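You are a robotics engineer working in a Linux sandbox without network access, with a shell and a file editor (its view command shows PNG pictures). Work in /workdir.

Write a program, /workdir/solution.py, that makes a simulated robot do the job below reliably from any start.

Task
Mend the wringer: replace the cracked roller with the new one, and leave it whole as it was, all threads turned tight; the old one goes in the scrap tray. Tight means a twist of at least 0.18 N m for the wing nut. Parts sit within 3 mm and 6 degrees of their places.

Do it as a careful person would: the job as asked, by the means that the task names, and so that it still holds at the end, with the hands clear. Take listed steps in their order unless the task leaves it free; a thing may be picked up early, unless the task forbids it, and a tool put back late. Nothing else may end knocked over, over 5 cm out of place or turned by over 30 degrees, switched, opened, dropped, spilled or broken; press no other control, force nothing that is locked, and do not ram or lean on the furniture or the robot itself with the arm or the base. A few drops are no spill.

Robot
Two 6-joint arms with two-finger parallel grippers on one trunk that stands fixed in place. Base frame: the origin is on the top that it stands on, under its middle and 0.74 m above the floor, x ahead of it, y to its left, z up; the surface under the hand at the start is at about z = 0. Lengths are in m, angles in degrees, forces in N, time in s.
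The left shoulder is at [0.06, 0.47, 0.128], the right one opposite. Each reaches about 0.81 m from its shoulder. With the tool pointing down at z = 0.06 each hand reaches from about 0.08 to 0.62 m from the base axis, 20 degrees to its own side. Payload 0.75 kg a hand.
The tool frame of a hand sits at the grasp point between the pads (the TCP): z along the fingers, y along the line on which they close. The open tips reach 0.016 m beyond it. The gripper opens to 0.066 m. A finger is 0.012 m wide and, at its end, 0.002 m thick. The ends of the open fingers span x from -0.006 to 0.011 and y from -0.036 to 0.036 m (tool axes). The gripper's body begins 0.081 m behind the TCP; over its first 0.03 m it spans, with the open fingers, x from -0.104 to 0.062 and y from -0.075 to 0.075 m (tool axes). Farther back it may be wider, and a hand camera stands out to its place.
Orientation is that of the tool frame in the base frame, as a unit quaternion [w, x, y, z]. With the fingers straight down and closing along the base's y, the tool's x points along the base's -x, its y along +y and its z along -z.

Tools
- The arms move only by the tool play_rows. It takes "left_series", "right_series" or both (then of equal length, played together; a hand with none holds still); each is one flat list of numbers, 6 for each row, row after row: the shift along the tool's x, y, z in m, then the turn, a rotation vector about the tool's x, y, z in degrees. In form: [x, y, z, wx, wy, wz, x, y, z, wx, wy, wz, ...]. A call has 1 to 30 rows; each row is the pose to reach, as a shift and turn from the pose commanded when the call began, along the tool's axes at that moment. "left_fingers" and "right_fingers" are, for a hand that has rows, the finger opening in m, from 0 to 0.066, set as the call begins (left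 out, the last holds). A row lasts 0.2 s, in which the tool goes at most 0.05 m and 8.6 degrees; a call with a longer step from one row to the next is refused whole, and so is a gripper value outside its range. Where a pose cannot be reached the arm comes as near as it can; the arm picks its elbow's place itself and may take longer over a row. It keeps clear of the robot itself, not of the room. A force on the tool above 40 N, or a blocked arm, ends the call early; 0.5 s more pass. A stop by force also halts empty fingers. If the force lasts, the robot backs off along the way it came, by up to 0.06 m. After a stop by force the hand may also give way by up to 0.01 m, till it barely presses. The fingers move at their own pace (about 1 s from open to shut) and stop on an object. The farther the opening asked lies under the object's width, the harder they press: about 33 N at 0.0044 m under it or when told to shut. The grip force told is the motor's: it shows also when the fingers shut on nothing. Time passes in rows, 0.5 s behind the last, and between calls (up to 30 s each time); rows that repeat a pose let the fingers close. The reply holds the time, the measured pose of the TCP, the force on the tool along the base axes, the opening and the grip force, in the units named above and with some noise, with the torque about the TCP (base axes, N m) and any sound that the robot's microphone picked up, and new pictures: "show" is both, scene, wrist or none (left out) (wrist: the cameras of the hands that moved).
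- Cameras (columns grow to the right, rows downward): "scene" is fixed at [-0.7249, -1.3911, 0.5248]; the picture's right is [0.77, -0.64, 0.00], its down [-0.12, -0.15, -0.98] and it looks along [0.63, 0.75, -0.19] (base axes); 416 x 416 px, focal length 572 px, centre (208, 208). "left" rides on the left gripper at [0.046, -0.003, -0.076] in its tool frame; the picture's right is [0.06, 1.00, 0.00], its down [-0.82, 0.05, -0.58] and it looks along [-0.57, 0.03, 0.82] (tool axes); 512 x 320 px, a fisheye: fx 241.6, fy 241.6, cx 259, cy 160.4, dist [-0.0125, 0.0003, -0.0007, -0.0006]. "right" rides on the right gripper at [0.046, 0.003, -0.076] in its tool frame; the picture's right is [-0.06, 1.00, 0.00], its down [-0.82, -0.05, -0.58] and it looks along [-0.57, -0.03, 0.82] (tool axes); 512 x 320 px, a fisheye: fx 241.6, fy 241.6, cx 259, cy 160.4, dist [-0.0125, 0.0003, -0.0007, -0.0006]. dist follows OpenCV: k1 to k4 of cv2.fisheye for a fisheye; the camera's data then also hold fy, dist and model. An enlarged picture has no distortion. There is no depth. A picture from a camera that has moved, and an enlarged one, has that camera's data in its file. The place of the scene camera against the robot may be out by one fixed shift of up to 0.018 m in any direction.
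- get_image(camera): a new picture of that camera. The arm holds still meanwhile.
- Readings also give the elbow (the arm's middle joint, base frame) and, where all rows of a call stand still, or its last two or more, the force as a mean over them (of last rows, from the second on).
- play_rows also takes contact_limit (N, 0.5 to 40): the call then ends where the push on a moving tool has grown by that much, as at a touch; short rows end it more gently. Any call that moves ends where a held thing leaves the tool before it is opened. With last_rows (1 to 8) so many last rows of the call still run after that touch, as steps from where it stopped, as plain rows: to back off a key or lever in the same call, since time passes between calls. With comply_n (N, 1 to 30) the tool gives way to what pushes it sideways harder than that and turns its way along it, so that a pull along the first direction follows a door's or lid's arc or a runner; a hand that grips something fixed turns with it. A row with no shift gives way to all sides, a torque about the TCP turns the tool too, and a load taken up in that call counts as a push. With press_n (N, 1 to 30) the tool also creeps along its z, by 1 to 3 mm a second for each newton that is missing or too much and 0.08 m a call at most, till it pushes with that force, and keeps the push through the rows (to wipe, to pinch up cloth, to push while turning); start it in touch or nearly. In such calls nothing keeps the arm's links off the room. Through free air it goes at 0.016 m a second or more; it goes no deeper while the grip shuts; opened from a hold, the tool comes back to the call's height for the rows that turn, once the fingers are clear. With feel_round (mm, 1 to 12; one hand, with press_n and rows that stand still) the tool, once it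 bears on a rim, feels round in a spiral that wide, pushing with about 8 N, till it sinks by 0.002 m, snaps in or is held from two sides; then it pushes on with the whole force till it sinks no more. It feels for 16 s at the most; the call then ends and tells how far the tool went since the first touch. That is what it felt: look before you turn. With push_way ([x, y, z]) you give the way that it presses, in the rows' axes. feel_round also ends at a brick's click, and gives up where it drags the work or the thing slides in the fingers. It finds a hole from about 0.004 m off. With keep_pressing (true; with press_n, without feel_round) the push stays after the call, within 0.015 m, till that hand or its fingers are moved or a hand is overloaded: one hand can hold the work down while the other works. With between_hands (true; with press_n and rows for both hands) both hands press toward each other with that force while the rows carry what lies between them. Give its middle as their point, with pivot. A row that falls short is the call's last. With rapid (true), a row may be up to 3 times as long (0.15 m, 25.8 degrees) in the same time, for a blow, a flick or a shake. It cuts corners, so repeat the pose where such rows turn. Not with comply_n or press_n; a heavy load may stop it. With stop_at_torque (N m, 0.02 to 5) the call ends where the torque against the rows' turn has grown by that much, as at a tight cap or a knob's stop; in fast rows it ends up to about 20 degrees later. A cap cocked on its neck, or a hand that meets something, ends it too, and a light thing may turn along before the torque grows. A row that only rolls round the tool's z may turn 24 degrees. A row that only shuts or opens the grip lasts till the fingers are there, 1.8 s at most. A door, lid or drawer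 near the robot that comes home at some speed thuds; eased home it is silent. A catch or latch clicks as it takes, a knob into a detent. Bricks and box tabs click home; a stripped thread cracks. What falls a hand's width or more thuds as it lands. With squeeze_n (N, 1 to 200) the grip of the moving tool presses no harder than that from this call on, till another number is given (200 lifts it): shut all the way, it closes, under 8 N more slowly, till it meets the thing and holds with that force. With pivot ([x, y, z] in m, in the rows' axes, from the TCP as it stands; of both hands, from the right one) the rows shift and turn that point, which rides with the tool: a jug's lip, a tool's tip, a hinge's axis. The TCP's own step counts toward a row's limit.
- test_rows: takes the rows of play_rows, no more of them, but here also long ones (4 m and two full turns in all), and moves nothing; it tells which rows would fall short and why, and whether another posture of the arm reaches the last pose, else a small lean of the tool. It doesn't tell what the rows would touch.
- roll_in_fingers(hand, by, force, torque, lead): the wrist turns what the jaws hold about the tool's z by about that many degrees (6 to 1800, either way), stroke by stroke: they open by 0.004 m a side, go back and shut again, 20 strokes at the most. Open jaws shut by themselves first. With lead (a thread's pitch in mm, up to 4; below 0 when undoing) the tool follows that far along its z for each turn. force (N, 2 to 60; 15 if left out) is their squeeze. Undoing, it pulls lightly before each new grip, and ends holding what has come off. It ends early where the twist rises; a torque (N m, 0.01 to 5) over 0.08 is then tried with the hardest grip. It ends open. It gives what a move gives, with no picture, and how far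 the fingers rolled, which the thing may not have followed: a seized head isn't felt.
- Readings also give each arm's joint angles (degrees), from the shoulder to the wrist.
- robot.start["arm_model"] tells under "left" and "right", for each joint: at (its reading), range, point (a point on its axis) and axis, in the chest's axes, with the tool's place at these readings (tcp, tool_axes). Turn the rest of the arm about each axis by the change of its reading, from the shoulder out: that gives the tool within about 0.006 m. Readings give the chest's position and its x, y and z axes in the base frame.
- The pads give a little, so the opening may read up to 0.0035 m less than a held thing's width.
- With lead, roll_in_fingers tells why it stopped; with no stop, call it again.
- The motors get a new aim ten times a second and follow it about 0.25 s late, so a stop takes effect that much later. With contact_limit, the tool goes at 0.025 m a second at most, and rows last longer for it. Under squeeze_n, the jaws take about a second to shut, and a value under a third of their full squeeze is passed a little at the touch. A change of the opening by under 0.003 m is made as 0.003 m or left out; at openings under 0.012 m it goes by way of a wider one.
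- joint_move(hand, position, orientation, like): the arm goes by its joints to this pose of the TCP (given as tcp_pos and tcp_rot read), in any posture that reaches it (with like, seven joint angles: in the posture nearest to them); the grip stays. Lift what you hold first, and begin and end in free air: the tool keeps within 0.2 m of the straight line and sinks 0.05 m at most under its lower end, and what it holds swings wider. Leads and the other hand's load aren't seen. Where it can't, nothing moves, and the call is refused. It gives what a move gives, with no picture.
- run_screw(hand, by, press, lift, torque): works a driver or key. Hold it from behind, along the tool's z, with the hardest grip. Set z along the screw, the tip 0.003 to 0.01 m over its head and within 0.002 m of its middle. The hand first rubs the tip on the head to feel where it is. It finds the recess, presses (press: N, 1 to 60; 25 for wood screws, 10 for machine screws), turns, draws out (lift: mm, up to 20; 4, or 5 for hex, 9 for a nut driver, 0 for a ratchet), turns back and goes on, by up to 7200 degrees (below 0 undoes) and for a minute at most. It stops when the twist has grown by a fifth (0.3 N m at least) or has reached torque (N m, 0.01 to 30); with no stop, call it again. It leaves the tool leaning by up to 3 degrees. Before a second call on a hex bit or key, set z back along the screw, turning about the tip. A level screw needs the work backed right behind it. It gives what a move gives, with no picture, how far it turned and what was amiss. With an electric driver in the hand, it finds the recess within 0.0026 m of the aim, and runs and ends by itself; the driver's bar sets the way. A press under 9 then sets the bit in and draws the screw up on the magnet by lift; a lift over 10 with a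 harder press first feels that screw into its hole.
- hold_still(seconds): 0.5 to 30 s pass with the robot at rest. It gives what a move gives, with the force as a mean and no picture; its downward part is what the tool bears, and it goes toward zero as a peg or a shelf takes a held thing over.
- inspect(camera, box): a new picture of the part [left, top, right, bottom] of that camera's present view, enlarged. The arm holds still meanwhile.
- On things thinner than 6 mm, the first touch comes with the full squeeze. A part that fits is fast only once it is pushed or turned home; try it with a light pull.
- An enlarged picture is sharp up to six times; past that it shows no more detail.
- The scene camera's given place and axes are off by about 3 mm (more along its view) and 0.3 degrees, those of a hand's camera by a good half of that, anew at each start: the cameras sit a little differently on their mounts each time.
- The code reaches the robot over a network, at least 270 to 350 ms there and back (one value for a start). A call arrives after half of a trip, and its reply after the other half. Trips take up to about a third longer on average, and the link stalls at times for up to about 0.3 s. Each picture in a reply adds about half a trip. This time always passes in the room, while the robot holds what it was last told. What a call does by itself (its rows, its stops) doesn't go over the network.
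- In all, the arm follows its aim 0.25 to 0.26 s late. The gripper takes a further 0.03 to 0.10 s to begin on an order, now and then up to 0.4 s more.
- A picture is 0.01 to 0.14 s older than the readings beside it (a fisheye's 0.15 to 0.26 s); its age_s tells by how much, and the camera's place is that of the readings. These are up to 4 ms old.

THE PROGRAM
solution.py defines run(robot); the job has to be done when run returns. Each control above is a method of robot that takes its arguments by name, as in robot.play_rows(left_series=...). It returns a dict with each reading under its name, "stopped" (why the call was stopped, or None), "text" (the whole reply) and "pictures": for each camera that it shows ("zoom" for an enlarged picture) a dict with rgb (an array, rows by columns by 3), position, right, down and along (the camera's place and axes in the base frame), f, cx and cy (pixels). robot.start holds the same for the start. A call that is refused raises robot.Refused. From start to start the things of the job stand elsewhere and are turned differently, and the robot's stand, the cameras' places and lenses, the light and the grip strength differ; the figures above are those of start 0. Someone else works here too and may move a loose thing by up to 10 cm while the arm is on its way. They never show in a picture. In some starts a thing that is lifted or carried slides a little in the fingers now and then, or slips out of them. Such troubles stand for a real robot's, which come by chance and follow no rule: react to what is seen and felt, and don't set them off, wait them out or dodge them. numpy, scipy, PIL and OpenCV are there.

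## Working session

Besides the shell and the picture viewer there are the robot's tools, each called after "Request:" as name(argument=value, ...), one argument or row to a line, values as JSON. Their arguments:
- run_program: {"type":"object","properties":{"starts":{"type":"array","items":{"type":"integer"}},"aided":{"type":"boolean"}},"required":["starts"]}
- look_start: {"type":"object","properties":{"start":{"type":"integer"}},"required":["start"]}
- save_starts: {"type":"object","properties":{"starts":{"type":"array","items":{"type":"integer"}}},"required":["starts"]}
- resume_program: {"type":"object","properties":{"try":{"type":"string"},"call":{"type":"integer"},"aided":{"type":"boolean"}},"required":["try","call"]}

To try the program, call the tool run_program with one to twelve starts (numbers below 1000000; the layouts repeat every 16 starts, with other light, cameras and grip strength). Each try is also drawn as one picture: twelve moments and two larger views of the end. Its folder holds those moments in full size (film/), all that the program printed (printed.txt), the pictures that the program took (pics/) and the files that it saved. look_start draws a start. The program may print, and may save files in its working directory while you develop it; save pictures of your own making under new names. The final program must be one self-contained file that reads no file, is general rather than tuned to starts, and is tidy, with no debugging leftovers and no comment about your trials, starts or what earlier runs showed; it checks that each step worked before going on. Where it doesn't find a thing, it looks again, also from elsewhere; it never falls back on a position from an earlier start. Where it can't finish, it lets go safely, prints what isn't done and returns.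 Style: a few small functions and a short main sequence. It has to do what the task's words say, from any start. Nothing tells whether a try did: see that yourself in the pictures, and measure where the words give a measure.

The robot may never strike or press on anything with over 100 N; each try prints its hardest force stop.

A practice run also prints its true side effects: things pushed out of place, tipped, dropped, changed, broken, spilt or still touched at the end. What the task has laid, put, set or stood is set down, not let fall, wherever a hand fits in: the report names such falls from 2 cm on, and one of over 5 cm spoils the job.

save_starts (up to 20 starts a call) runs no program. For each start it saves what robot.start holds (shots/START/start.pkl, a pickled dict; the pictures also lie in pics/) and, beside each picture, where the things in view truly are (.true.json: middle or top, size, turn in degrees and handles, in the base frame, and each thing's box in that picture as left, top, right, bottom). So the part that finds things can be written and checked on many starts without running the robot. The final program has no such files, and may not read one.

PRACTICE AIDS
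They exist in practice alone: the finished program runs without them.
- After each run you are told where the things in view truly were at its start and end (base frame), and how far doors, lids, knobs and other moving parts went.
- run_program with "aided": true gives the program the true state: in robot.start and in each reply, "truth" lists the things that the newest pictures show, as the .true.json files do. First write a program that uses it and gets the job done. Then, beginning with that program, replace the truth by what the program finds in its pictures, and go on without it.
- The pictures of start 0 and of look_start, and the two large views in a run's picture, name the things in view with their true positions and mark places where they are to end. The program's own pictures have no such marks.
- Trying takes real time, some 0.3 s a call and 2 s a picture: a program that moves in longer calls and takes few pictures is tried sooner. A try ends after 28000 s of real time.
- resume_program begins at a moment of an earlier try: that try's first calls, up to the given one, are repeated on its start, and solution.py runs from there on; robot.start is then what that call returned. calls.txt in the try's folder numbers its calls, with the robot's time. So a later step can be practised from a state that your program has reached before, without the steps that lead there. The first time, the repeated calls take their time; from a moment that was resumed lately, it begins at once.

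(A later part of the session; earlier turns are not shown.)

```bash
cd /workdir && cat dev/src/a_geometry.py dev/src/b_shapes.py
```

```text
"""Mend the wringer: take it apart, scrap the cracked roller, fit the new one, build it up again.

Lengths are in mm and angles in degrees. The world frame is the wringer's: its origin lies on the
table under the wringer's middle, y runs along the rollers away from the handwheel, and z is up.
Things are found by fitting the outlines of their known shapes to the hand cameras' pictures; the
same fits on the wringer's frame calibrate the arms.
"""
from contextlib import suppress
from functools import lru_cache
from itertools import islice, product

import cv2
import numpy as np
from numpy.linalg import inv, norm
from scipy import ndimage
from scipy.linalg import block_diag
from scipy.spatial import ConvexHull
from scipy.spatial.transform import Rotation


class Trouble(Exception):
    """A step did not work."""


class Lost(Trouble):
    """A part is not where it was."""


class Unreachable(Trouble):
    """The joints cannot follow a way, so it was not begun."""


# ---------------------------------------------------------------- poses

def rot(vector):
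    return Rotation.from_rotvec(np.array(vector, float), degrees=True).as_matrix()


def rotvec(R):
    return Rotation.from_matrix(R).as_rotvec(degrees=True)


def pose(position=(0, 0, 0), R=np.eye(3)):
    T = np.eye(4)
    T[:3, :3], T[:3, 3] = R, position
    return T


def from_axes(position, axes):
    """Pose from a position in metres and three rounded axes."""
    U, _, V = np.linalg.svd(np.transpose(axes))
    return pose(np.multiply(position, 1000), U @ V)


def twist(x):
    return pose(x[:3], rot(x[3:]))


def upright(position, yaw=0):
    return pose(position, rot([0, 0, yaw]))


def down(position, yaw=0, lean=0):
    """Tool pose with the fingers down; its camera looks toward yaw, and lean swings the tips that way."""
    return pose(position, rot([0, 0, yaw]) @ rot([0, 180 - lean, 0]))


def apply(T, points):
    return np.asarray(points) @ T[:3, :3].T + T[:3, 3]


def gap(A, B):
    """Shift and turn from B to A, in world axes."""
    return np.r_[A[:3, 3] - B[:3, 3], rotvec(A[:3, :3] @ B[:3, :3].T)]


def nudge(T, step):
    return pose(T[:3, 3] + step[:3], rot(step[3:]) @ T[:3, :3])


def raised(T, height):
    return pose([0, 0, height]) @ T


def backed(T, distance):
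    return T @ pose([0, 0, -distance])


def heading(T):
    return np.degrees(np.arctan2(-T[0, 1], T[1, 1]))


def tilt_of(T):
    return np.degrees(np.arccos(np.clip(T[2, 2], -1, 1)))


def wrap(angle, period=360):
    return (angle + period / 2) % period - period / 2


def unit(v):
    return v / np.maximum(norm(v, axis=-1, keepdims=True), 1e-9)


# ---------------------------------------------------------------- shapes

# Logarithms of red/green, blue/green and green.
COLOURS = dict(table=(-.13, .07, 5.1), wood=(.26, -.38, 5.0), brass=(.27, -.62, 4.7), red=(.81, -.11, 4.3),
               cream=(.04, -.13, 5.3), cracked=(.28, -.35, 4.6), finger=(.04, -.05, 3.8), label=(.15, -.5, 4.95),
               green=(-.27, -.19, 4.3), steel=(0, -.02, 4.9), brown=(.25, -.1, 3.9), paper=(.04, -.06, 5.3),
               any=(.04, -.05, 5.0))


class Solid:
    """A convex body of one colour; a floor is one that small things may fall onto."""

    def __init__(self, colour, points):
        self.colour, self.points = colour, np.array(points, float)
        hull = ConvexHull(self.points)
        self.faces, normals = hull.simplices, hull.equations[:, :3]
        self.planes = np.unique(hull.equations.round(6) + 0.0, axis=0)
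        self.middle = self.points.mean(0)
        self.extent = np.abs(self.points - self.middle).max(0)
        self.floor = colour != 'paper' and self.points[:, 2].min() == 0 and self.points[:, 2].max() < 9
        self.edges = np.array([[*self.points[np.delete(face, k)], normals[i], normals[j]]
                               for i, face in enumerate(self.faces) for k, j in enumerate(hull.neighbors[i])
                               if j > i and normals[i] @ normals[j] < .99999])

    def hit(self, origin, rays):
        """Distance along each ray to the body."""
        distance, m = np.full(len(rays), np.inf), self.middle - origin
        near = np.flatnonzero(m @ m - (rays @ m) ** 2 < self.extent @ self.extent)
        slope = rays[near] @ self.planes[:, :3].T + 1e-12
        t = -(self.planes[:, :3] @ origin + self.planes[:, 3]) / slope
        enter, leave = np.where(slope < 0, t, 0).max(1), np.where(slope > 0, t, np.inf).min(1)
        distance[near] = np.where((0 < enter) & (enter < leave), enter, np.inf)
        return distance


def box(colour, xs, ys, zs):
    return Solid(colour, [(x, y, z) for x in xs for y in ys for z in zs])


def prism(colour, axis, span, corners):
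    return Solid(colour, [np.insert(np.array(c, float), axis, h) for h in span for c in corners])


def lathe(colour, axis, centre, profile):
    angle = np.radians(np.arange(0, 360, 12))
    ring = np.c_[np.cos(angle), np.sin(angle)]
    return Solid(colour, np.vstack([np.insert(centre + r * ring, axis, h, axis=1) for h, r in profile]))


STUD_Y, STUD_TOP, THREAD_START, BAR_TOP, PITCH = 160, 184.5, 180.7, 173, 1.25


def frame_shape():
    solids = [Solid('green', [(a * (55 - c), b * (175.3 - c), z) for a in (1, -1) for b in (1, -1)
                              for c, z in ((0, 0), (0, 5.1), (1.5, 6.6))]),
              box('label', (-49.2, -32.7), (-45, 45), (6.6, 6.9)),
              lathe('cream', 1, (0, 55.3), [(-115, 21), (-113, 23.2), (113, 23.2), (115, 21)]),
              lathe('green', 1, (0, 55.3), [(-179, 43), (-181, 45), (-187.5, 45), (-189.5, 43)])]
    for s in (1, -1):
        cheek = (118 * s, 142 * s)
        for f in (1, -1):
            solids += [prism('green', 1, cheek, np.multiply([(12.5, 6.6), (46, 6.6), (26, 96.5), (12.5, 96.5)], (f, 1))),
                       prism('green', 1, cheek, np.multiply([(12.5, 96.5), (26, 96.5), (22, 127.5), (16.5, 127.5),
                                                             (12.5, 121.5)], (f, 1))),
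                       prism('green', 1, (118 * s, 121 * s), np.multiply([(8.5, 96.5), (16.5, 96.5), (16.5, 127.5),
                                                                            (8.5, 119)], (f, 1))),
                       lathe('steel', 2, (40 * f, 95 * s), [(6.6, 7.5), (7.6, 7.5)])]
        solids += [prism('green', 0, (-20, 20), np.multiply([(142, 6.6), (156.6, 6.6), (156.6, 127.5), (144.5, 127.5),
                                                             (142, 123.5)], (s, 1))),
                   box('green', (-12.5, 12.5), cheek, (6.6, 96.5)),
                   lathe('green', 2, (0, STUD_Y * s), [(6.6, 11.3), (127, 11.3), (157, 7.6)]),
                   lathe('steel', 2, (0, STUD_Y * s), [(157, 4), (STUD_TOP - 1.5, 4), (STUD_TOP, 2.7)])]
    return solids


def nut_shape():
    wing = [(7, 1.5), (16, 3), (23, 12), (21.5, 22), (15, 22), (7, 10)]
    return [lathe('brass', 2, (0, 0), [(0, 9), (10, 9)]), lathe('brass', 2, (0, 0), [(10, 4.3), (10.05, 4.3)]),
            *(prism('brass', 0, (-2.2, 2.2), np.multiply(wing, (s, 1))) for s in (1, -1))]


def bar_shape():
    return [box('wood', (-17, 17), (-180, 180), (-8, 8))]


def bearing_shape():
    return [box('brown', (-12, 12), (-10, 10), (0, 26)), lathe('steel', 2, (0, 0), [(26, 8.3), (50.5, 8.3)]),
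            lathe('steel', 2, (0, 0), [(50.5, 9), (52, 9)])]


def roller_shape(colour):
    return [lathe(colour, 1, (0, 0), [(-115, 21), (-113, 23), (113, 23), (115, 21)]),
            lathe('steel', 1, (0, 0), [(-139.5, 5), (139.5, 5)])]


def tray_shape():
    return [box('red', (-55, 55), (-165, 165), (0, 4)),
            *(box('red', (52 * s, 55 * s), (-165, 165), (4, 30)) for s in (1, -1)),
            *(box('red', (-55, 55), (162 * s, 165 * s), (4, 30)) for s in (1, -1))]


def cradle_shape():
    return [box('wood', (-30, 30), (-145, 145), (0, 8)),
            *(box('wood', (-20, 20), (122 * s, 134 * s), (8, 42)) for s in (1, -1))]


def leaflet_shape():
    return [prism('paper', 1, (-210, 210), [(-96.5, 0), (-95.5, 0), (56, 265)]), box('paper', (-95, 96.5), (-210, 210), (0, 1))]


def robot_shape():
    """The mast and the arms' feet, in the robot's base frame."""
    return [lathe('finger', 2, (0, 0), [(0, 50), (130, 48), (600, 20)]),
            *(lathe('finger', 2, (60, 470 * s), [(0, 105), (20, 105), (170, 60)]) for s in (1, -1))]


def finger_shape(opening):
    corners = np.array([(-1.9, 0, 16), (7.8, 0, 16), (-1.9, 2.9, 16), (7.8, 2.9, 16),
                        (-27.5, 7, -55), (22, 7, -55), (-27.5, 34, -55), (22, 34, -55)]) + (0, opening / 2, 0)
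    return [Solid('finger', corners * (1, s, 1)) for s in (1, -1)]


def hand_shape(opening):
    return [*finger_shape(opening),
            *(box('finger', (-28, 22), (s * opening / 2, s * (opening / 2 + 36)), (-81, -55)) for s in (1, -1)),
            box('finger', (-32, 32), (-75, 75), (-108, -81)), box('finger', (30, 62), (-18, 18), (-105, -64)),
            box('finger', (-104, -32), (-34, 34), (-160, -100)), box('finger', (-36, 36), (-36, 36), (-230, -108))]


def skin(solids, spacing):
    """Points over the surfaces of the solids."""
    points = []
    for solid in solids:
        for corners in solid.points[solid.faces]:
            n = int(norm(corners - np.roll(corners, 1, 0), axis=1).max() / spacing) + 1
            i, j = np.tril_indices(n + 1)
            points.append(np.c_[n - i, i - j, j] / n @ corners)
    points = np.vstack(points)
    return points[np.unique((points / spacing * 1.5).round(), axis=0, return_index=True)[1]]


@lru_cache
def hand_points(opening):
    return np.vstack([skin(finger_shape(opening), 7), skin(hand_shape(opening)[2:], 14)])


class Thing:
    """Solids at a pose T. Left alone, it lies on the table in one of its rests, turned by about one of its yaws,
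    or on the wringer at one of its perches."""
    name, rests, perches = 'thing', [np.eye(4)], []

    def __init__(self, solids, T=np.eye(4), yaws=range(-90, 90, 5)):
        self.solids, self.T, self.yaws = solids, T, yaws
        self.small = max(solid.extent.max() for solid in solids) < 30

    def at(self, T):
        return Thing(self.solids, T)


def clear_of(points, things, margin):
    """Whether all the points keep the margin from the things."""
    for thing in things:
        local = apply(inv(thing.T), points)
        low, high = local.min(0) - margin, local.max(0) + margin
        for solid in thing.solids:
            if ((low < solid.middle + solid.extent) & (solid.middle - solid.extent < high)).all():
                near = local[(np.abs(local - solid.middle) < solid.extent + margin).all(1)]
                if (near @ solid.planes[:, :3].T + solid.planes[:, 3] < margin).all(1).any():
                    return False
    return True


def cast(things, origin, rays):
    """Distance to the first solid on each ray, and its number (-1 for none)."""
    distances = np.array([solid.hit(apply(inv(thing.T), origin), rays @ thing.T[:3, :3])
                          for thing in things for solid in thing.solids])
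    nearest = distances.min(0)
    return nearest, np.where(np.isfinite(nearest), distances.argmin(0), -1)
```

```bash
cd /workdir && cat dev/src/c_vision.py
```

```text
# ---------------------------------------------------------------- pictures

class View:
    """A picture and its camera; T is the camera's pose."""

    def __init__(self, picture, base=np.eye(4)):
        self.f = np.array([picture['f'], picture.get('fy', picture['f'])])
        self.centre = np.array([picture['cx'], picture['cy']]) - .5
        self.lens = [*picture['dist'][::-1], 1] if picture.get('model') == 'fisheye' else None
        self.T = base @ from_axes(picture['position'], [picture[k] for k in ('right', 'down', 'along')])
        self.log = np.log(cv2.GaussianBlur(picture['rgb'].astype(np.float32), (0, 0), .7) + 12)
        self.own = []
        self.balance()

    def balance(self):
        """Takes the colour cast out, going by the table."""
        seen, cast = tint(self.log[::4, ::4]).reshape(-1, 3) - COLOURS['table'], np.zeros(3)
        for radius in (.25, .15, .1, .1):
            near = (norm((seen - cast)[:, :2], axis=1) < radius) & (seen[:, 2] > -.7) & (seen[:, 1] - seen[:, 0] > -.17)
            if near.mean() > .08:
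                cast = np.median(seen[near], 0)
        self.log -= np.float32([cast[0], 0, cast[1]])

    def project(self, points):
        Q = apply(inv(self.T), points)
        if self.lens is None:
            return self.centre + self.f * Q[..., :2] / np.maximum(Q[..., 2:], .1)
        angle = np.arctan2(norm(Q[..., :2], axis=-1, keepdims=True), Q[..., 2:])
        return self.centre + self.f * unit(Q[..., :2]) * angle * np.polyval(self.lens, np.minimum(angle, 1.4) ** 2)

    def rays(self, pixels):
        m = (pixels - self.centre) / self.f
        angle = radius = norm(m, axis=-1, keepdims=True)
        for _ in range(4):
            angle = np.arctan(radius) if self.lens is None else radius / np.polyval(self.lens, angle ** 2)
        return np.concatenate([unit(m) * np.sin(angle), np.cos(angle)], -1) @ self.T[:3, :3].T

    def shows(self, pixels):
        inside = ((pixels > 3) & (pixels < np.array(self.log.shape[1::-1]) - 4)).all(-1)
        return inside if self.lens is None else inside & (norm(pixels - self.centre, axis=-1) < 250)


def sample(image, pixels):
    """The image's values at any array of pixel positions."""
    flat = pixels.reshape(-1, 2).astype(np.float32)
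    rows = np.pad(flat, ((0, 1000 - len(flat) % 1000), (0, 0))).reshape(-1, 1000, 2)
    values = cv2.remap(image, rows, None, cv2.INTER_LINEAR, borderMode=cv2.BORDER_REPLICATE)
    return values.reshape(-1, *image.shape[2:])[:len(flat)].reshape(pixels.shape[:-1] + image.shape[2:])


def tint(log):
    """Log RGB in the terms of COLOURS."""
    return log @ np.array([[1, 0, 0], [-1, -1, 1], [0, 1, 0]], np.float32)


def across(view, points, tangents):
    """Pixels of edge points, and the edges' normals in the picture."""
    pixels = view.project(points)
    return pixels, unit(view.project(points + .1 * tangents) - pixels)[:, ::-1] * (-1, 1)


def outline(view, things, others):
    """Visible edge points of the things: points, pixels, normals and the colours on both sides."""
    eye, rows = view.T[:3, 3], []
    for number, (T, solid) in enumerate((thing.T, solid) for thing in things for solid in thing.solids):
        a, b, n1, n2 = (solid.edges @ T[:3, :3].T).transpose(1, 0, 2)
        a, b = a + T[:3, 3], b + T[:3, 3]
        front1, front2 = ((eye - a) * n1).sum(1) > 0, ((eye - a) * n2).sum(1) > 0
        drawn = (front1 != front2) | (front1 & ((n1 * n2).sum(1) < .85))
        length = norm(b - a, axis=1) / norm((a + b) / 2 - eye, axis=1) * view.f[0]
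        count = np.minimum(length / 4 + np.arange(len(a)) * .618 % 1, 300).astype(int) * drawn
        edge = np.repeat(np.arange(len(a)), count)
        along = (np.arange(len(edge)) - (np.cumsum(count) - count)[edge] + .5) / count[edge]
        rows.append(np.c_[a[edge] + (b - a)[edge] * along[:, None], unit(b - a)[edge], np.full(len(edge), number)])
    rows = np.vstack(rows)
    rows = rows[view.shows(view.project(rows[:, :3]))]
    points, owner, scene = rows[:, :3], rows[:, 6], [*things, *others, *view.own]
    pixels, normals = across(view, points, rows[:, 3:6])
    rays = np.vstack([unit(points - eye), view.rays(pixels - 2 * normals), view.rays(pixels + 2 * normals)])
    distance, solid = (x.reshape(3, -1) for x in cast(scene, eye, rays))
    keep = (distance[0] > norm(points - eye, axis=1) - .4) & (solid[1:] == owner).any(0)
    colours = np.array([s.colour for thing in scene for s in thing.solids] + ['table'])
    return points[keep], pixels[keep], normals[keep], colours[solid[1:, keep]]


def find_edges(view, pixels, normals, sides, window):
    """Along each normal, the offset of the best step between the expected colours, and its weight."""
    steps, weights = np.arange(-window - 2.5, window + 2.6, .5), np.array([1, 1, .25])
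    line = pixels[:, None] + steps[:, None] * normals[:, None]
    log = sum(sample(view.log, line + k * normals[:, None, ::-1] * (1, -1)) for k in (-1, 0, 1)) / 3
    seen, alike = tint(log) * weights, (sides[0] == sides[1])[:, None]
    before, after = (np.array([COLOURS[c] for c in side]).reshape(-1, 1, 3) * weights for side in sides)
    change = seen[:, 7:-3] - seen[:, 3:-7]
    score = np.where(alike, np.abs(change[..., 2]), (change * unit(after - before)).sum(2))
    for colour, expected, side in ((seen[:, :-10], before, sides[0]), (seen[:, 10:], after, sides[1])):
        score = score * np.exp(-np.minimum(norm(colour - expected, axis=2), .5) ** 2 / .15 * (side != 'any')[:, None])
    row, best = np.arange(len(pixels)), np.argmax(score * np.exp(-.5 * (steps[5:-5] / window) ** 2), 1)
    weight = np.clip(score[row, best] / .06, 0, 1) * (0 < best) * (best < 4 * window) * np.where(alike[:, 0], .5, 1)
    ramp = np.exp(log[row[:, None], best[:, None] + np.arange(1, 10)])
    rise = (np.diff(ramp, axis=1) * (ramp[:, -1:] - ramp[:, :1])).sum(2)
    rise = np.maximum(rise - .4 * rise.max(1, keepdims=True), 0) + 1e-9
    return steps[best + 5] + rise @ np.arange(-1.75, 2, .5) / rise.sum(1), weight


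def solve(residual, x, weight, spread, scale):
    """One robust least-squares step with a prior of zero: the estimate, its information, the residuals."""
    J = np.array([residual(x + e) - residual(x - e) for e in np.eye(len(x)) * .01]).T / .02
    start, step, prior = residual(x), 0 * x, np.diag(np.array(spread, float) ** -2)
    for width in (3, 2, 1.5, 1, 1, 1):
        k = weight / (1 + ((start + J @ step) / scale / width) ** 2) ** 2 / scale ** 2 / 8
        information = J.T @ (J * k[:, None]) + prior
        step = -np.linalg.solve(information, J.T @ (k * start) + prior @ x)
    return x + step, information, start + J @ step


class Fit:
    """Moves things together, by about `spread` in the axes of `frame`, till their edges match the picture.

    Edges are sought within `reach` pixels. motion: what to apply to the poses; T: the first thing's new pose;
    share: the part of the `count` edge points that matches.
    """

    def __init__(self, view, things, others, frame, spread, reach):
        x, self.motion = np.zeros(6), np.eye(4)
        for window in (w for w in (24, 18, 16, 12, 8, 6, 4, 2.5, 2) if w <= reach):
            points, pixels, normals, sides = outline(view, [t.at(self.motion @ t.T) for t in things], others)
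            offset, weight = find_edges(view, pixels, normals, sides, window)
            local = apply(inv(self.motion @ frame), points)

            def residual(x):
                return ((view.project(apply(frame @ twist(x), local)) - pixels) * normals).sum(1) - offset

            x, self.information, miss = solve(residual, x, weight, spread, max(window / 4, .6))
            self.motion = frame @ twist(x) @ inv(frame)
        borders = sides[0] != sides[1]
        self.count = borders.sum()
        self.share = ((np.abs(miss) < 1) & (weight > .3) & borders).sum() / max(self.count, 20)
        self.T = self.motion @ things[0].T


def finger_shift(view, tool, opening):
    """How far the camera sits off its place on the tool, going by the rims of the open fingers."""
    rim = np.array([[(15, 18.5, -20), (7.8, 2.9, 16)], [(-1.9, 0, 16), (-14.9, 3.6, -20)]]) + (0, opening / 2, 0)
    lines = [(a * (1, s, 1), (b - a) * (1, s, 1), s) for a, b in rim for s in (1, -1)]
    points = np.array([a + d * t for a, d, _ in lines for t in np.linspace(.08, .92, 24)])
    tangents = np.repeat([-s * unit(d) for _, d, s in lines], 24, 0) @ tool[:3, :3].T
    sides, x = np.repeat([['any'], ['finger']], len(points), 1), np.zeros(3)
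    for window in (12, 8, 5, 3, 2):
        pixels, normals = across(view, apply(tool, points - x), tangents)
        offset, weight = find_edges(view, pixels, normals, sides, window)

        def residual(x):
            return ((view.project(apply(tool, points - x)) - pixels) * normals).sum(1) - offset

        x = solve(residual, x, weight, [6, 6, 6], max(window / 4, .5))[0]
    return x


def likeness(view, known):
    """At every second pixel: how far the camera sees, and how like each colour it is, unless a known thing is why."""
    seen, scene = tint(view.log[::2, ::2]), [*known, *view.own]
    misfit = {name: (((seen - colour) * (1, 1, .15)) ** 2).sum(2) for name, colour in COLOURS.items() if name != 'any'}
    least = np.min(list(misfit.values()), 0)
    like = {name: np.exp((least - value) / .012) for name, value in misfit.items()}
    pixels = 2. * np.moveaxis(np.indices(least.shape)[::-1], 0, 2)
    depth, solid = (x.reshape(least.shape) for x in cast(scene, view.T[:3, 3], view.rays(pixels).reshape(-1, 3)))
    depth[~view.shows(pixels) | ((like['finger'] > .9) & (seen[..., 2] < 3.9))] = 0
    floors = np.array([s.floor for thing in scene for s in thing.solids] + [True])[solid]
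    like['any'] = (1 - like['table']) * np.where(ndimage.binary_erosion(floors, iterations=2), 1, .6)
    names, new = np.array([s.colour for thing in scene for s in thing.solids] + [''])[solid], 1
    for name in set(names.flat) - {''}:
        new = new * (1 - like[name] * ndimage.binary_dilation(names == name, iterations=2))
    like = {name: np.float32(value * new) for name, value in like.items()}
    return np.float32(np.minimum(depth, 3000)), {**like, 'none': 1 - like['any']}


def marks(thing):
    """Well spread points just under the thing's surface and on the table round it, and their colours.

    The small parts shine, so any colour but that of what they lie on will do for them.
    """
    solids = [s for s in thing.solids if (thing.small or s.colour not in ('steel', 'label')) and s.extent.min() > .5]
    points = [s.middle + (skin([s], max(norm(s.extent) / 12, 2)) - s.middle) * np.maximum(1 - 3 / s.extent, .4) for s in solids]
    colours = np.repeat([s.colour for s in solids], [len(p) for p in points])
    points, above = apply(thing.T, np.vstack(points)), np.array([0, 0, 500])
    first = cast([Thing(solids, thing.T)], above, unit(points - above))[1]
    shown = np.array([s.colour for s in solids])[first] == colours
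    points, colours, distance, chosen = points[shown], np.where(thing.small, 'any', colours[shown]), np.inf, [0]
    while len(chosen) < (20 if thing.small else 60):
        distance = np.minimum(distance, norm(points - points[chosen[-1]], axis=1))
        chosen.append(distance.argmax())
    low, high = points.min(0) - 14, points.max(0) + 14
    ring = [(low + (high - low) * (i / 4, j / 4, 0)) * (1, 1, 0) for i, j in product(range(5), repeat=2) if {i, j} & {0, 4}]
    return np.vstack([points[chosen], ring]), [*colours[chosen], *['none' if thing.small else 'table'] * len(ring)]


class Evidence:
    """What several views tell of the colours over a level patch, besides the known things."""
    CELL = 4

    def __init__(self, views, known, centre, reach):
        self.xs, self.ys = (np.arange(c - r, c + r, self.CELL) for c, r in zip(centre, reach))
        self.maps, self.levels, self.height = [(view, *likeness(view, known)) for view in views], {}, centre[2]

    def level(self, z, colour):
        """The evidence for a colour at a height; what no view shows counts a little."""
        if (z, colour) not in self.levels:
            points = np.stack(np.meshgrid(self.xs, self.ys, [self.height + z], indexing='ij'), -1)[:, :, 0]
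            total, count = .03, .1
            for view, depth, like in self.maps:
                pixels = view.project(points)
                visible = view.shows(pixels) & (norm(points - view.T[:3, 3], axis=2) < sample(depth, pixels / 2) + 8)
                total, count = total + visible * sample(like[colour], pixels / 2), count + visible
            self.levels[z, colour] = np.float32(total / count)
        return self.levels[z, colour]

    def at(self, points, colour):
        """The evidence for a colour on the table under the points."""
        return sample(self.level(0, colour), (points[:, 1::-1] - (self.ys[0], self.xs[0])) / self.CELL)

    def score(self, points, colours):
        """For each place on the grid, the mean evidence at the points shifted there."""
        total = 0
        for (x, y, z), colour in zip(points, colours):
            level = self.level(z // 8 * 8 + 4 if z < 48 else z // 16 * 16 + 8, colour)
            total = total + cv2.warpAffine(level, np.c_[np.eye(2), [-y / self.CELL, -x / self.CELL]], level.shape[::-1])
        return total / len(points)

    def best(self, thing, count):
        """The likeliest poses of a thing in each of its rests, with their scores; for a small one, at three places."""
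        scores = np.array([[self.score(points @ rot([0, 0, yaw]).T, colours).ravel() for yaw in thing.yaws]
                           for points, colours in (marks(thing.at(rest)) for rest in thing.rests)])
        grid, least, found = np.array(list(product(self.xs, self.ys, [self.height]))), max(.35, scores.max() - .25), []
        for _ in range(3 if thing.small else 1):
            near = norm(grid - grid[scores.max((0, 1)).argmax()], axis=1) < (30 if thing.small else np.inf)
            for rest, rows in zip(thing.rests, scores[..., near]):
                chosen = []
                for k in np.argsort(-rows.max(1)):
                    T, score = upright(grid[near][rows[k].argmax()], thing.yaws[k]) @ rest, rows[k].max()
                    if len(chosen) < count and score > least and all(np.abs(gap(T, c[0])).max() > 16 for c in chosen):
                        chosen.append((T, score))
                found += chosen
            scores[..., near] = 0
        return found
```

```bash
cd /workdir && cat dev/src/d_arm.py
```

```text
# ---------------------------------------------------------------- arms

REACH = 597


class Chain:
    """Kinematics of one arm."""
    JOINTS = [0, 1, 3, 4, 5, 6]

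    def __init__(self, start, name, base):
        model, chest = start['arm_model'][name], base @ from_axes(start['chest position'], start['chest axes'])
        self.zero, self.range, points, axes = (np.array(model[k])[self.JOINTS] for k in ('at', 'range', 'point', 'axis'))
        self.points, self.axes = apply(chest, 1000 * points), unit(axes @ chest[:3, :3].T)
        self.range[4, 0] = 12  # a straight wrist would have to spin to follow the tool
        self.tool = chest @ from_axes(model['tcp'], model['tool_axes'])

    def forward(self, q):
        """Tool pose and Jacobian."""
        M, points, axes = np.eye(4), [], []
        for R, point, axis in zip(rot(self.axes * (q - self.zero)[:, None]), self.points, self.axes):
            points.append(apply(M, point))
            axes.append(M[:3, :3] @ axis)
            M = M @ pose(point - R @ point, R)
        T = M @ self.tool
        return T, np.c_[np.radians(np.cross(axes, T[:3, 3] - points)), axes].T

    def inverse(self, T, q):
        """Joint angles near q for the pose, whatever their ranges."""
        weights = np.array([1, 1, 1, 4, 4, 4])
        for _ in range(40):
            reached, J = self.forward(q)
            miss, J = gap(T, reached), J * weights[:, None]
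            if np.abs(miss).max() < .05:
                return q
            step = np.linalg.solve(J.T @ J + .3 * np.eye(6), J.T @ (miss * weights))
            q = q + step * min(1, 20 / np.abs(step).max())
        raise Unreachable(f'{T[:3, 3].round()} is out of reach')

    def reserve(self, q):
        """How far each joint is from the end of its range."""
        return np.minimum(q - self.range[:, 0], self.range[:, 1] - q)


class Arm:
    """One arm with its camera.

    Two Kalman filters make it exact. One holds the errors of the readings: joint offsets, camera mount,
    place of the base, and a local rest. The other holds how far each joint sags and lags behind its command.
    """

    def __init__(self, robot, name, side):
        self.robot, self.name, self.side, self.reply, self.base = robot, name, side, robot.start, np.eye(4)
        self.chain, self.command = Chain(robot.start, name, self.base), self.read
        self.part, self.hold, self.width = None, None, 0
        self.mount = inv(self.read) @ View(robot.start['pictures'][name], self.base).T
        self.errors = np.zeros(24)
        self.doubt = np.diag(np.r_[1, 1, 1, 3, 3, 3, 3, 3, 2, .3, .3, .3, 20, 20, 2, .3, .3, 3, .5, .5, .5, .2, .2, .2] ** 2)
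        self.give = np.array([(0, 0, lag, 0) for lag in (.27, .42, .48, .1, .1, .3)])
        self.give_doubt = np.array([np.diag([.4, .5, .35 * lag, .1]) ** 2 for lag in self.give[:, 2]])
        self.unloaded = self.give, self.give_doubt

    def rebase(self, base):
        self.command = base @ inv(self.base) @ self.command
        self.base, self.chain = base, Chain(self.robot.start, self.name, base)

    def adopt_base(self):
        """Moves the base to where the calibration has found it."""
        centre = pose((0, 0, 100))
        self.rebase(nudge(centre, self.errors[12:18]) @ inv(centre) @ self.base)
        self.errors[12:18] = 0

    def value(self, key):
        return np.array(self.reply[f'{self.name}_{key}'])

    @property
    def read(self):
        return self.base @ pose(1000 * self.value('tcp_pos'), Rotation.from_quat(np.roll(self.value('tcp_rot'), -1)).as_matrix())

    @property
    def q(self):
        return self.value('joint angles')[Chain.JOINTS]

    @property
    def opening(self):
        return 1000 * self.value('grip_width')

    @property
    def push(self):
        return self.value('contact_force')[2]

    @property
    def tool(self):
        return self.corrected(self.read, self.q)

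    def effects(self, T, q, camera=False):
        """How each error moves the tool, or the tool as its camera judges it."""
        R, base = T[:3, :3] * camera, np.eye(6)
        base[:3, 3:] = np.radians(np.cross(np.eye(3), T[:3, 3] - (0, 0, 100))).T
        return np.hstack([self.chain.forward(q)[1], block_diag(R, R), base, np.eye(6)])

    def corrected(self, read, q):
        return nudge(read, self.effects(read, q) @ self.errors)

    def learn(self, effects, measured, noise):
        gain = self.doubt @ effects.T @ inv(effects @ self.doubt @ effects.T + noise)
        self.errors = self.errors + gain @ measured
        self.doubt = self.doubt - gain @ effects @ self.doubt

    def aim(self, T, q):
        """The reading and joint angles at which the tool truly is at T."""
        read = T
        for _ in range(2):
            read = nudge(read, gap(T, self.corrected(read, q)))
            q = self.chain.inverse(read, q)
        return nudge(read, gap(T, self.corrected(read, q))), q

    def bearing(self, T):
        """The direction from the shoulder to the wrist, which is also the middle of the hand's range of headings."""
        x, y, _ = apply(T, (0, 0, -200)) - self.chain.points[1]
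        return np.degrees(np.arctan2(y, x))

    def wrist(self, T):
        """The heading of T, unwrapped."""
        return self.bearing(T) + wrap(heading(T) - self.bearing(T))

    def stretch(self, T):
        return norm(apply(T, (0, 0, -200)) - self.chain.points[1])

    def forearm(self, T):
        """Points from the wrist to the elbow, which stands over the line to the shoulder."""
        wrist, shoulder = apply(T, (0, 0, -200)), self.chain.points[1]
        line = unit(wrist - shoulder)
        rise = unit((0, 0, 1) - line[2] * line) * np.sqrt(303 ** 2 - self.stretch(T) ** 2 / 4)
        return np.linspace(wrist, (wrist + shoulder) / 2 + rise, 20)

    def reaches(self, T):
        """Whether the pose is within reach with some reserve."""
        if not 200 < self.stretch(T) < REACH or abs(self.bearing(T)) > 120:
            return False
        q, start = self.chain.zero.copy(), self.chain.tool
        q[0] += (self.bearing(T) - self.bearing(start)) * self.chain.axes[0, 2]
        q[5] += (wrap(heading(T) - self.bearing(T)) - wrap(heading(start) - self.bearing(start))) * self.side
        try:
            return (self.chain.reserve(self.aim(T, q)[1]) > (3, 3, 3, 3, 4, 12)).all()
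        except Unreachable:
            return False

    def line(self, A, B, step):
        yaw, shift = np.array([0, 0, self.wrist(B) - self.wrist(A)]), B[:3, 3] - A[:3, 3]
        tilt = rotvec(rot(-yaw) @ B[:3, :3] @ A[:3, :3].T)
        count = int(max(norm(shift) / step, norm(tilt + yaw) / 7.5)) + 1
        return [pose(A[:3, 3] + shift * t, rot(yaw * t) @ rot(tilt * t) @ A[:3, :3]) for t in np.arange(1, count + 1) / count]

    def play(self, commands, opening=None, **options):
        """Sends the commanded poses as rows; tells whether they ran to their end."""
        poses = [self.command]
        for T in commands:
            step, last = gap(T, poses[-1]), poses[-1]
            local = step[3:] @ last[:3, :3]
            rolls = norm(step[:3]) < 1e-6 and norm(local[:2]) < 1e-6
            count = int(max(norm(step[:3]) / 48, norm(local) / (23 if rolls else 8.4))) + 1
            poses += [nudge(last, step * k / count) for k in range(1, count + 1)]
        if opening is not None:
            options[self.name + '_fingers'] = opening / 1000
        for i in range(1, len(poses), 30):
            steps = [inv(self.command) @ T for T in poses[i:i + 30]]
            rows = [float(v) for T in steps for v in (*T[:3, 3] / 1000, *rotvec(T[:3, :3]))]
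            self.reply = self.robot.play_rows(**{self.name + '_series': rows}, **options)
            self.command = self.command @ steps[-1]
            stopped = self.reply['stopped'] or 'out of reach' in self.reply['text']
            if stopped:
                print('   STOP', self.reply['stopped'] or self.reply['text'].split('out of reach')[1][:150])  # DEV
                self.command = self.lead(self.read, self.q)
                break
        if self.part:
            self.part.T = self.tool @ self.hold
            self.feel()
        return not stopped

    def trail(self, q, way=0):
        """What each joint's sag and lag go by: its lever, and the way it moves."""
        lever = self.chain.forward(q)[1][2] / -10
        return np.c_[np.ones(6), lever, -way * np.ones(6), -way * np.abs(lever)]

    def lead(self, read, q, way=0):
        """The command that brings the joints, moving that way, to a reading; or with no way, rests them there."""
        return nudge(read, -self.chain.forward(q)[1] @ (self.give * self.trail(q, way)).sum(1))

    def feel(self):
        """Makes sure that the part is still between the fingers."""
        if self.opening < self.width - 4:
            self.reply = self.robot.hold_still(seconds=1)
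            part, self.width = self.part, self.opening
            if self.opening < 2:
                self.load(None)
                if part.small:
                    part.T = upright((*part.T[:2, 3], 0), heading(part.T))
                raise Lost(f'the {part.name} has slipped out of the fingers')

    def load(self, part):
        """Notes what the hand now holds."""
        self.part, self.hold, self.width = part, part and inv(self.tool) @ part.T, self.opening
        if part:
            self.unloaded = self.give.copy(), self.give_doubt.copy()
            self.give_doubt += np.diag([0, 2, 0, .5]) ** 2 * part.mass ** 2
        else:
            self.give, self.give_doubt = self.unloaded

    def move(self, *goals, step=40, free=True, **options):
        """Straight moves of the true tool. Free ones, which touch nothing, teach sag and lag."""
        start, first = self.tool, self.q
        q = turned = self.aim(start, first)[1]
        way, commands, least = np.zeros(6), [], np.minimum(self.chain.reserve(first), 1) - .5
        for A, B in zip((start, *goals), goals):
            for T in self.line(A, B, step):
                read, q = self.aim(T, q)
                if (self.chain.reserve(q) < least).any():
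                    raise Unreachable(f'the {self.name} arm cannot follow the way to {B[:3, 3].round()}')
                moved = np.abs(q - turned) > .03
                way, turned = np.where(moved, np.sign(q - turned), way), np.where(moved, q, turned)
                commands.append(self.lead(read, q, way))
            commands += commands[-1:] * 2
        if not self.play(commands + [self.lead(read, q)], **options):
            raise Trouble(f'the {self.name} hand was stopped on its way')
        distance = norm(gap(goals[-1], start)[:3])
        self.errors[18:] *= np.exp(-distance / 150)
        self.doubt[18:, 18:] += np.diag([.25] * 3 + [.0225] * 3) * min(1, distance / 100 + .05)
        self.give_doubt += np.diag([np.abs(q - first)[1:3].max() * .006 + .02, 0, .01, 0]) ** 2
        J = self.chain.forward(q)[1]
        misses = np.linalg.solve(J.T @ J + np.eye(6) * .01, J.T @ gap(self.read, read))
        for j in np.flatnonzero(way * free):
            h, doubt = self.trail(q, way)[j], self.give_doubt[j]
            doubt[0, 0] += max(0, misses[j] ** 2 - 9 * h @ doubt @ h - .25)
            gain = doubt @ h / (h @ doubt @ h + .005)
            self.give[j] += gain * misses[j]
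            doubt -= np.outer(gain, h @ doubt)

    def settle(self, T, tolerance=.5, tries=3):
        """Comes down to T till it is there; the joints' friction then acts the same way each time."""
        for _ in range(tries):
            if np.abs(gap(self.tool, T)).max() > tolerance:
                self.move(raised(T, 5), T)

    def relax(self):
        """Takes the push off whatever the hand bears on."""
        self.play([self.lead(self.read, self.q)])
        for _ in range(3):
            if self.push > 6:
                self.play([raised(self.command, 1.2)])

    def grip(self, opening):
        self.play([self.command], opening)

    def look(self, zoom=None):
        if zoom is None:
            picture = self.robot.get_image(camera=self.name)['pictures'][self.name]
        else:
            picture = self.robot.inspect(camera=self.name, box=zoom)['pictures']['zoom']
        view = View(picture, self.base)
        view.read = view.T @ inv(self.mount)
        return self.place(view)

    def place(self, view):
        """Puts the view's camera and the fingers where the calibration has them."""
        view.tool = self.corrected(view.read, self.q)
        view.T = view.tool @ twist(self.errors[6:12]) @ self.mount
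        view.own = [Thing(finger_shape(self.opening), view.tool)]
        return view

    def calibrate_mount(self, views):
        shift = np.median([finger_shift(view, view.T @ inv(self.mount), self.opening) for view in views], 0)
        print('   mount', self.name, np.array([finger_shift(view, view.T @ inv(self.mount), self.opening) for view in views]).round(1).tolist())  # DEV
        self.learn(np.eye(24)[6:9], shift - self.errors[6:9], np.diag([.1, .1, .3]))

    def calibrate(self, view, known, others):
        """Corrects the arm by where the view shows the known things; tells whether it found them."""
        effects = self.effects(view.read, self.q, camera=True)
        spread = 2 * np.sqrt(np.diag(effects @ self.doubt @ effects.T)) + [1, 1, 1, .3, .3, .3]
        fits = []
        for reach in (6, 12, 16, 24) if spread[:3].max() > 10 else (6, 12):
            if not fits or fits[0].share < .7 or spread[:3].max() > 5:
                fits.append(Fit(view, known, others, pose(view.tool[:3, 3]), spread, reach))
        fit = max(fits, key=lambda fit: fit.share)
        print('   cal', self.name, len(fits), gap(inv(fit.motion) @ view.tool, view.tool), '%.2f %d' % (fit.share, fit.count))  # DEV
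        if fit.share < .55 or fit.count < 60:
            return False
        noise = inv(fit.information) + np.diag([.04] * 3 + [.005] * 3)
        self.learn(effects, gap(inv(fit.motion) @ view.tool, view.tool), noise)
        self.place(view)
        return True
```

```bash
cd /workdir && cat dev/src/e_bench.py
```

```text
# ---------------------------------------------------------------- the bench

OPEN = 66


def on_wringer(T):
    return T[2, 3] > 90


def on_floor(T, things):
    """The pose T, raised from the table onto the floor of a thing where there is one."""
    depth = cast(things, np.array([*T[:2, 3], 9]), np.array([[0, 0, -1]]))[0][0]
    return raised(T, max(0, 9 - depth))


class Part(Thing):
    """A part of the wringer.

    depth: how far it sits in its seat; chamfer: how far outward the seat's mouth lies;
    point: where the fingers take it; width: what they then read.
    sides, leans and shifts vary the grip; rolls and turns leave the part looking the same.
    tilts: the tilts in the fingers that the hand's own camera can tell apart.
    falls: the spins and tilts with which it may lie after a fall; waists: the heights and sides to take it by then.
    """
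    sides, leans, shifts, rolls, turns, falls = (90, -90), (0,), (0,), (0,), (0,), ()
    chamfer, mass, tilts = 0, .05, (0, 8, -8, 16, -16)

    def __init__(self, name, solids, seat):
        super().__init__(solids, pose(seat))
        self.name, self.seat, self.points = name, self.T, skin(solids, 4 if self.small else 8)
        self.rests = [self.resting(np.eye(3)), *(self.resting(rot([0, tilt * s, 0]) @ rot([0, 0, spin]))
                                                  for spin, tilt in self.falls for s in (1, -1))]
        self.perches = [self.seat @ twist([0, 0, self.depth * rise, tilt, 0, 0]) for rise, tilt in ((0, 0), (1, 0), (.5, 5), (.5, -5))]

    def resting(self, R):
        """The pose, turned by R, in which it touches the table round the origin."""
        points = self.points @ R.T
        return pose(-(points.min(0) + points.max(0) * (1, 1, 0)) / (2, 2, 1), R)

    @property
    def fitted(self):
        return on_wringer(self.T) and norm(gap(self.T, self.seat)[:2]) < 12 and not self.toppled

    @property
    def toppled(self):
        return self.small and tilt_of(self.T) > 40

    def grips(self):
        """The proper tool poses, in the part's frame."""
        return [upright((0, shift, self.point[1]), side) @ down((self.point[0], 0, 0), 0, lean)
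                for side, lean, shift in product(self.sides, self.leans, self.shifts)]

    def makeshift_grips(self, skew):
        """Tool poses that would hold a small part as it lies, with the fingertips just off what it lies on."""
        x, y, _ = self.T[:3, 2 * self.toppled]
        floor, grips = apply(self.T, self.points)[:, 2].min(), []
        for (waist, side), turn, lean in product(self.waists, (0, 180), (0, 15, -15, 30, -30, 45, -45)):
            middle, angle = apply(self.T, (0, 0, waist)), np.radians(abs(lean))
            yaw = np.degrees(np.arctan2(y, x)) + side + turn + skew
            depth = (min(middle[2] - floor - .5, 10) - 5 * np.sin(angle)) / np.cos(angle)
            grips.append(inv(self.T) @ down(middle, yaw, lean) @ pose([-3, 0, depth - 16]))
        return grips

    def between(self, grip):
        """From where to where the part reaches between the fingers."""
        x, y, z = apply(inv(grip), self.points).T
        y = np.append(y[(np.abs(x - 3) < 9) & (z < 16)], 0)
        return np.array([y.min(), y.max()])

    def opening(self, grip, room):
        return min(OPEN, round(2 * np.abs(self.between(grip)).max()) + room)

    def alike(self, T):
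        """The poses that come to the same as T."""
        return [T @ pose(R=rot([0, 0, turn]) @ rot([0, roll, 0])) for roll in self.rolls for turn in self.turns]

    def lift(self, T):
        """How far to raise it from T to have it clear."""
        return 14 + self.depth * on_wringer(T)


class Nut(Part):
    depth, point, width, sides, turns = STUD_TOP - BAR_TOP, (1, 17), 16.5, (90,), (0, 180)
    falls, waists, tilts = ((0, 118), (15, 90), (-15, 90)), ((13, 0), (5, 90)), (0,)

    def __init__(self, name, y):
        super().__init__(name, nut_shape(), (0, y, BAR_TOP))
        self.perches = [upright((0, y, THREAD_START), yaw) for yaw in range(0, 180, 20)]


class Bar(Part):
    depth, point, width, leans, mass = STUD_TOP - BAR_TOP + 16, (2.5, 12), 33.3, (0, 10, -10, 20, -20), .15


class Bearing(Part):
    depth, chamfer, point, width, leans = 23.5, .6, (2.5, 47), 16.5, (0, 10, -10)
    falls, waists = ((0, 90), (90, 90), (0, 55), (90, 55), (90, 22)), ((40, 0), (13, 0))


class Roller(Part):
    depth, point, width, mass = 30.5, (1, 3), 44, .45
    sides, leans, shifts = (90,), (0, 10, -10, 20, -20, 30, -30), (0, 12, -12, 24, -24)
    rolls, turns = (0, 10, -10, 20, -20, 30, -30), (0, 180)


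class Bench:
    """The arms, and what is known of the things on the table."""

    def __init__(self, robot):
        self.arms = [Arm(robot, 'left', 1), Arm(robot, 'right', -1)]
        self.body, self.frame, self.tray = Thing(robot_shape()), Thing(frame_shape()), Thing(tray_shape())
        self.nuts = [Nut(f'{arm.name} wing nut', STUD_Y * arm.side) for arm in self.arms]
        self.bearings = [Bearing(f'{arm.name} bearing', bearing_shape(), (0, 131.5 * arm.side, 104)) for arm in self.arms]
        self.bar = Bar('pressure bar', bar_shape(), (0, 0, BAR_TOP - 8))
        self.old = Roller('cracked roller', roller_shape('cracked'), (0, 0, 102))
        self.new = Roller('new roller', roller_shape('cream'), (0, 0, 102))
        self.things = [self.body, self.frame, *self.nuts, *self.bearings, self.bar, self.old]
        self.tray.name, self.bare, self.reserved = 'scrap tray', None, {self.new: self.new}

    def other(self, arm):
        return self.arms[arm is self.arms[0]]

    def nearest(self, T):
        return min(self.arms, key=lambda arm: arm.stretch(down(T[:3, 3])))

    def holder(self, part):
        return next((arm for arm in self.arms if arm.part is part), None)

    def others(self, *left_out):
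        return [thing for thing in self.things if thing not in left_out]

    def around(self, arm, *left_out):
        """What an arm sees and has to avoid."""
        return [*self.others(*left_out), Thing(hand_shape(self.other(arm).opening), self.other(arm).tool)]

    def look(self, arm):
        """A picture, which also calibrates the arm where it shows the wringer."""
        view = arm.look()
        arm.calibrate(view, [self.frame], self.around(arm, self.frame))
        if arm.part:
            arm.part.T = arm.tool @ arm.hold
        return view

    def refit(self, arm, view, thing, spread, guesses=(np.zeros(6),), frame=None):
        """Moves the thing to where the view shows it, starting from guessed motions; tells whether it is there."""
        frame, around, fits = upright(thing.T[:3, 3], heading(thing.T)) if frame is None else frame, self.around(arm, thing), []
        for guess in guesses:
            if not fits or fits[0].share < .7:
                fits.append(Fit(view, [thing.at(frame @ twist(guess) @ inv(frame) @ thing.T)], around, frame, spread, 12))
        best = max(fits, key=lambda fit: fit.share + .1 * (fit is fits[0]))
        print('   fit', thing.name, gap(best.T, thing.T), '%.2f %d' % (best.share, best.count), *['%.2f' % f.share for f in fits[:9] if len(fits) > 1])  # DEV
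        DEV.fit(self, arm, view, thing, best)  # DEV
        if best.share > .45:
            thing.T = best.T
        return best.share > .45

    def search(self, thing, views, guesses=()):
        """Moves the thing to where the views show it; tells whether they do.

        It may be at a guess or on the table, and a small one also on top of the wringer.
        """
        others, count, best, found = self.others(thing), 2 if thing.small else 8, 2, False
        on_table = Evidence(views, others, (50, 0, 0), (340, 620)).best(thing, count)
        likely = [(on_floor(T, others), score) for T, score in on_table]
        if thing.small:
            on_top = Evidence(views, others, (0, 0, BAR_TOP if self.bar.fitted else 116), (70, 220)).best(thing, count)
            likely += [(T, score + .15) for T, score in on_top if abs(T[0, 3]) < 40]
        for T, weight in [(T, .9) for T in guesses] + likely:
            askew = thing.small and tilt_of(T) > 10
            spread = [12, 12, 1.5 if thing.small else 3, 1, 1, 8] if not askew else [12, 12, 1.5 + 4 * on_wringer(T), 7, 7, 8]
            fits = [Fit(view, [thing.at(T)], others, pose(T[:3, 3]), spread, 12) for view in views]
            scores = [weight ** 3 * fit.count * (fit.share - .45) for fit in fits]
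            sum(scores) > 0 and print('     try', T[:3, 3], T[:3, 2], round(heading(T)), '%.2f %.1f' % (weight, sum(scores)), [(int(f.count), round(float(f.share), 2)) for f in fits])  # DEV
            T = fits[np.argmax(scores)].T
            if sum(scores) > best and clear_of(apply(T, [thing.solids[0].middle]), others, -3):
                best, thing.T, found = sum(scores), T, True
        print('   search', thing.name, best, thing.T[:3, 3], thing.T[:3, 2], heading(thing.T))  # DEV
        return found
```

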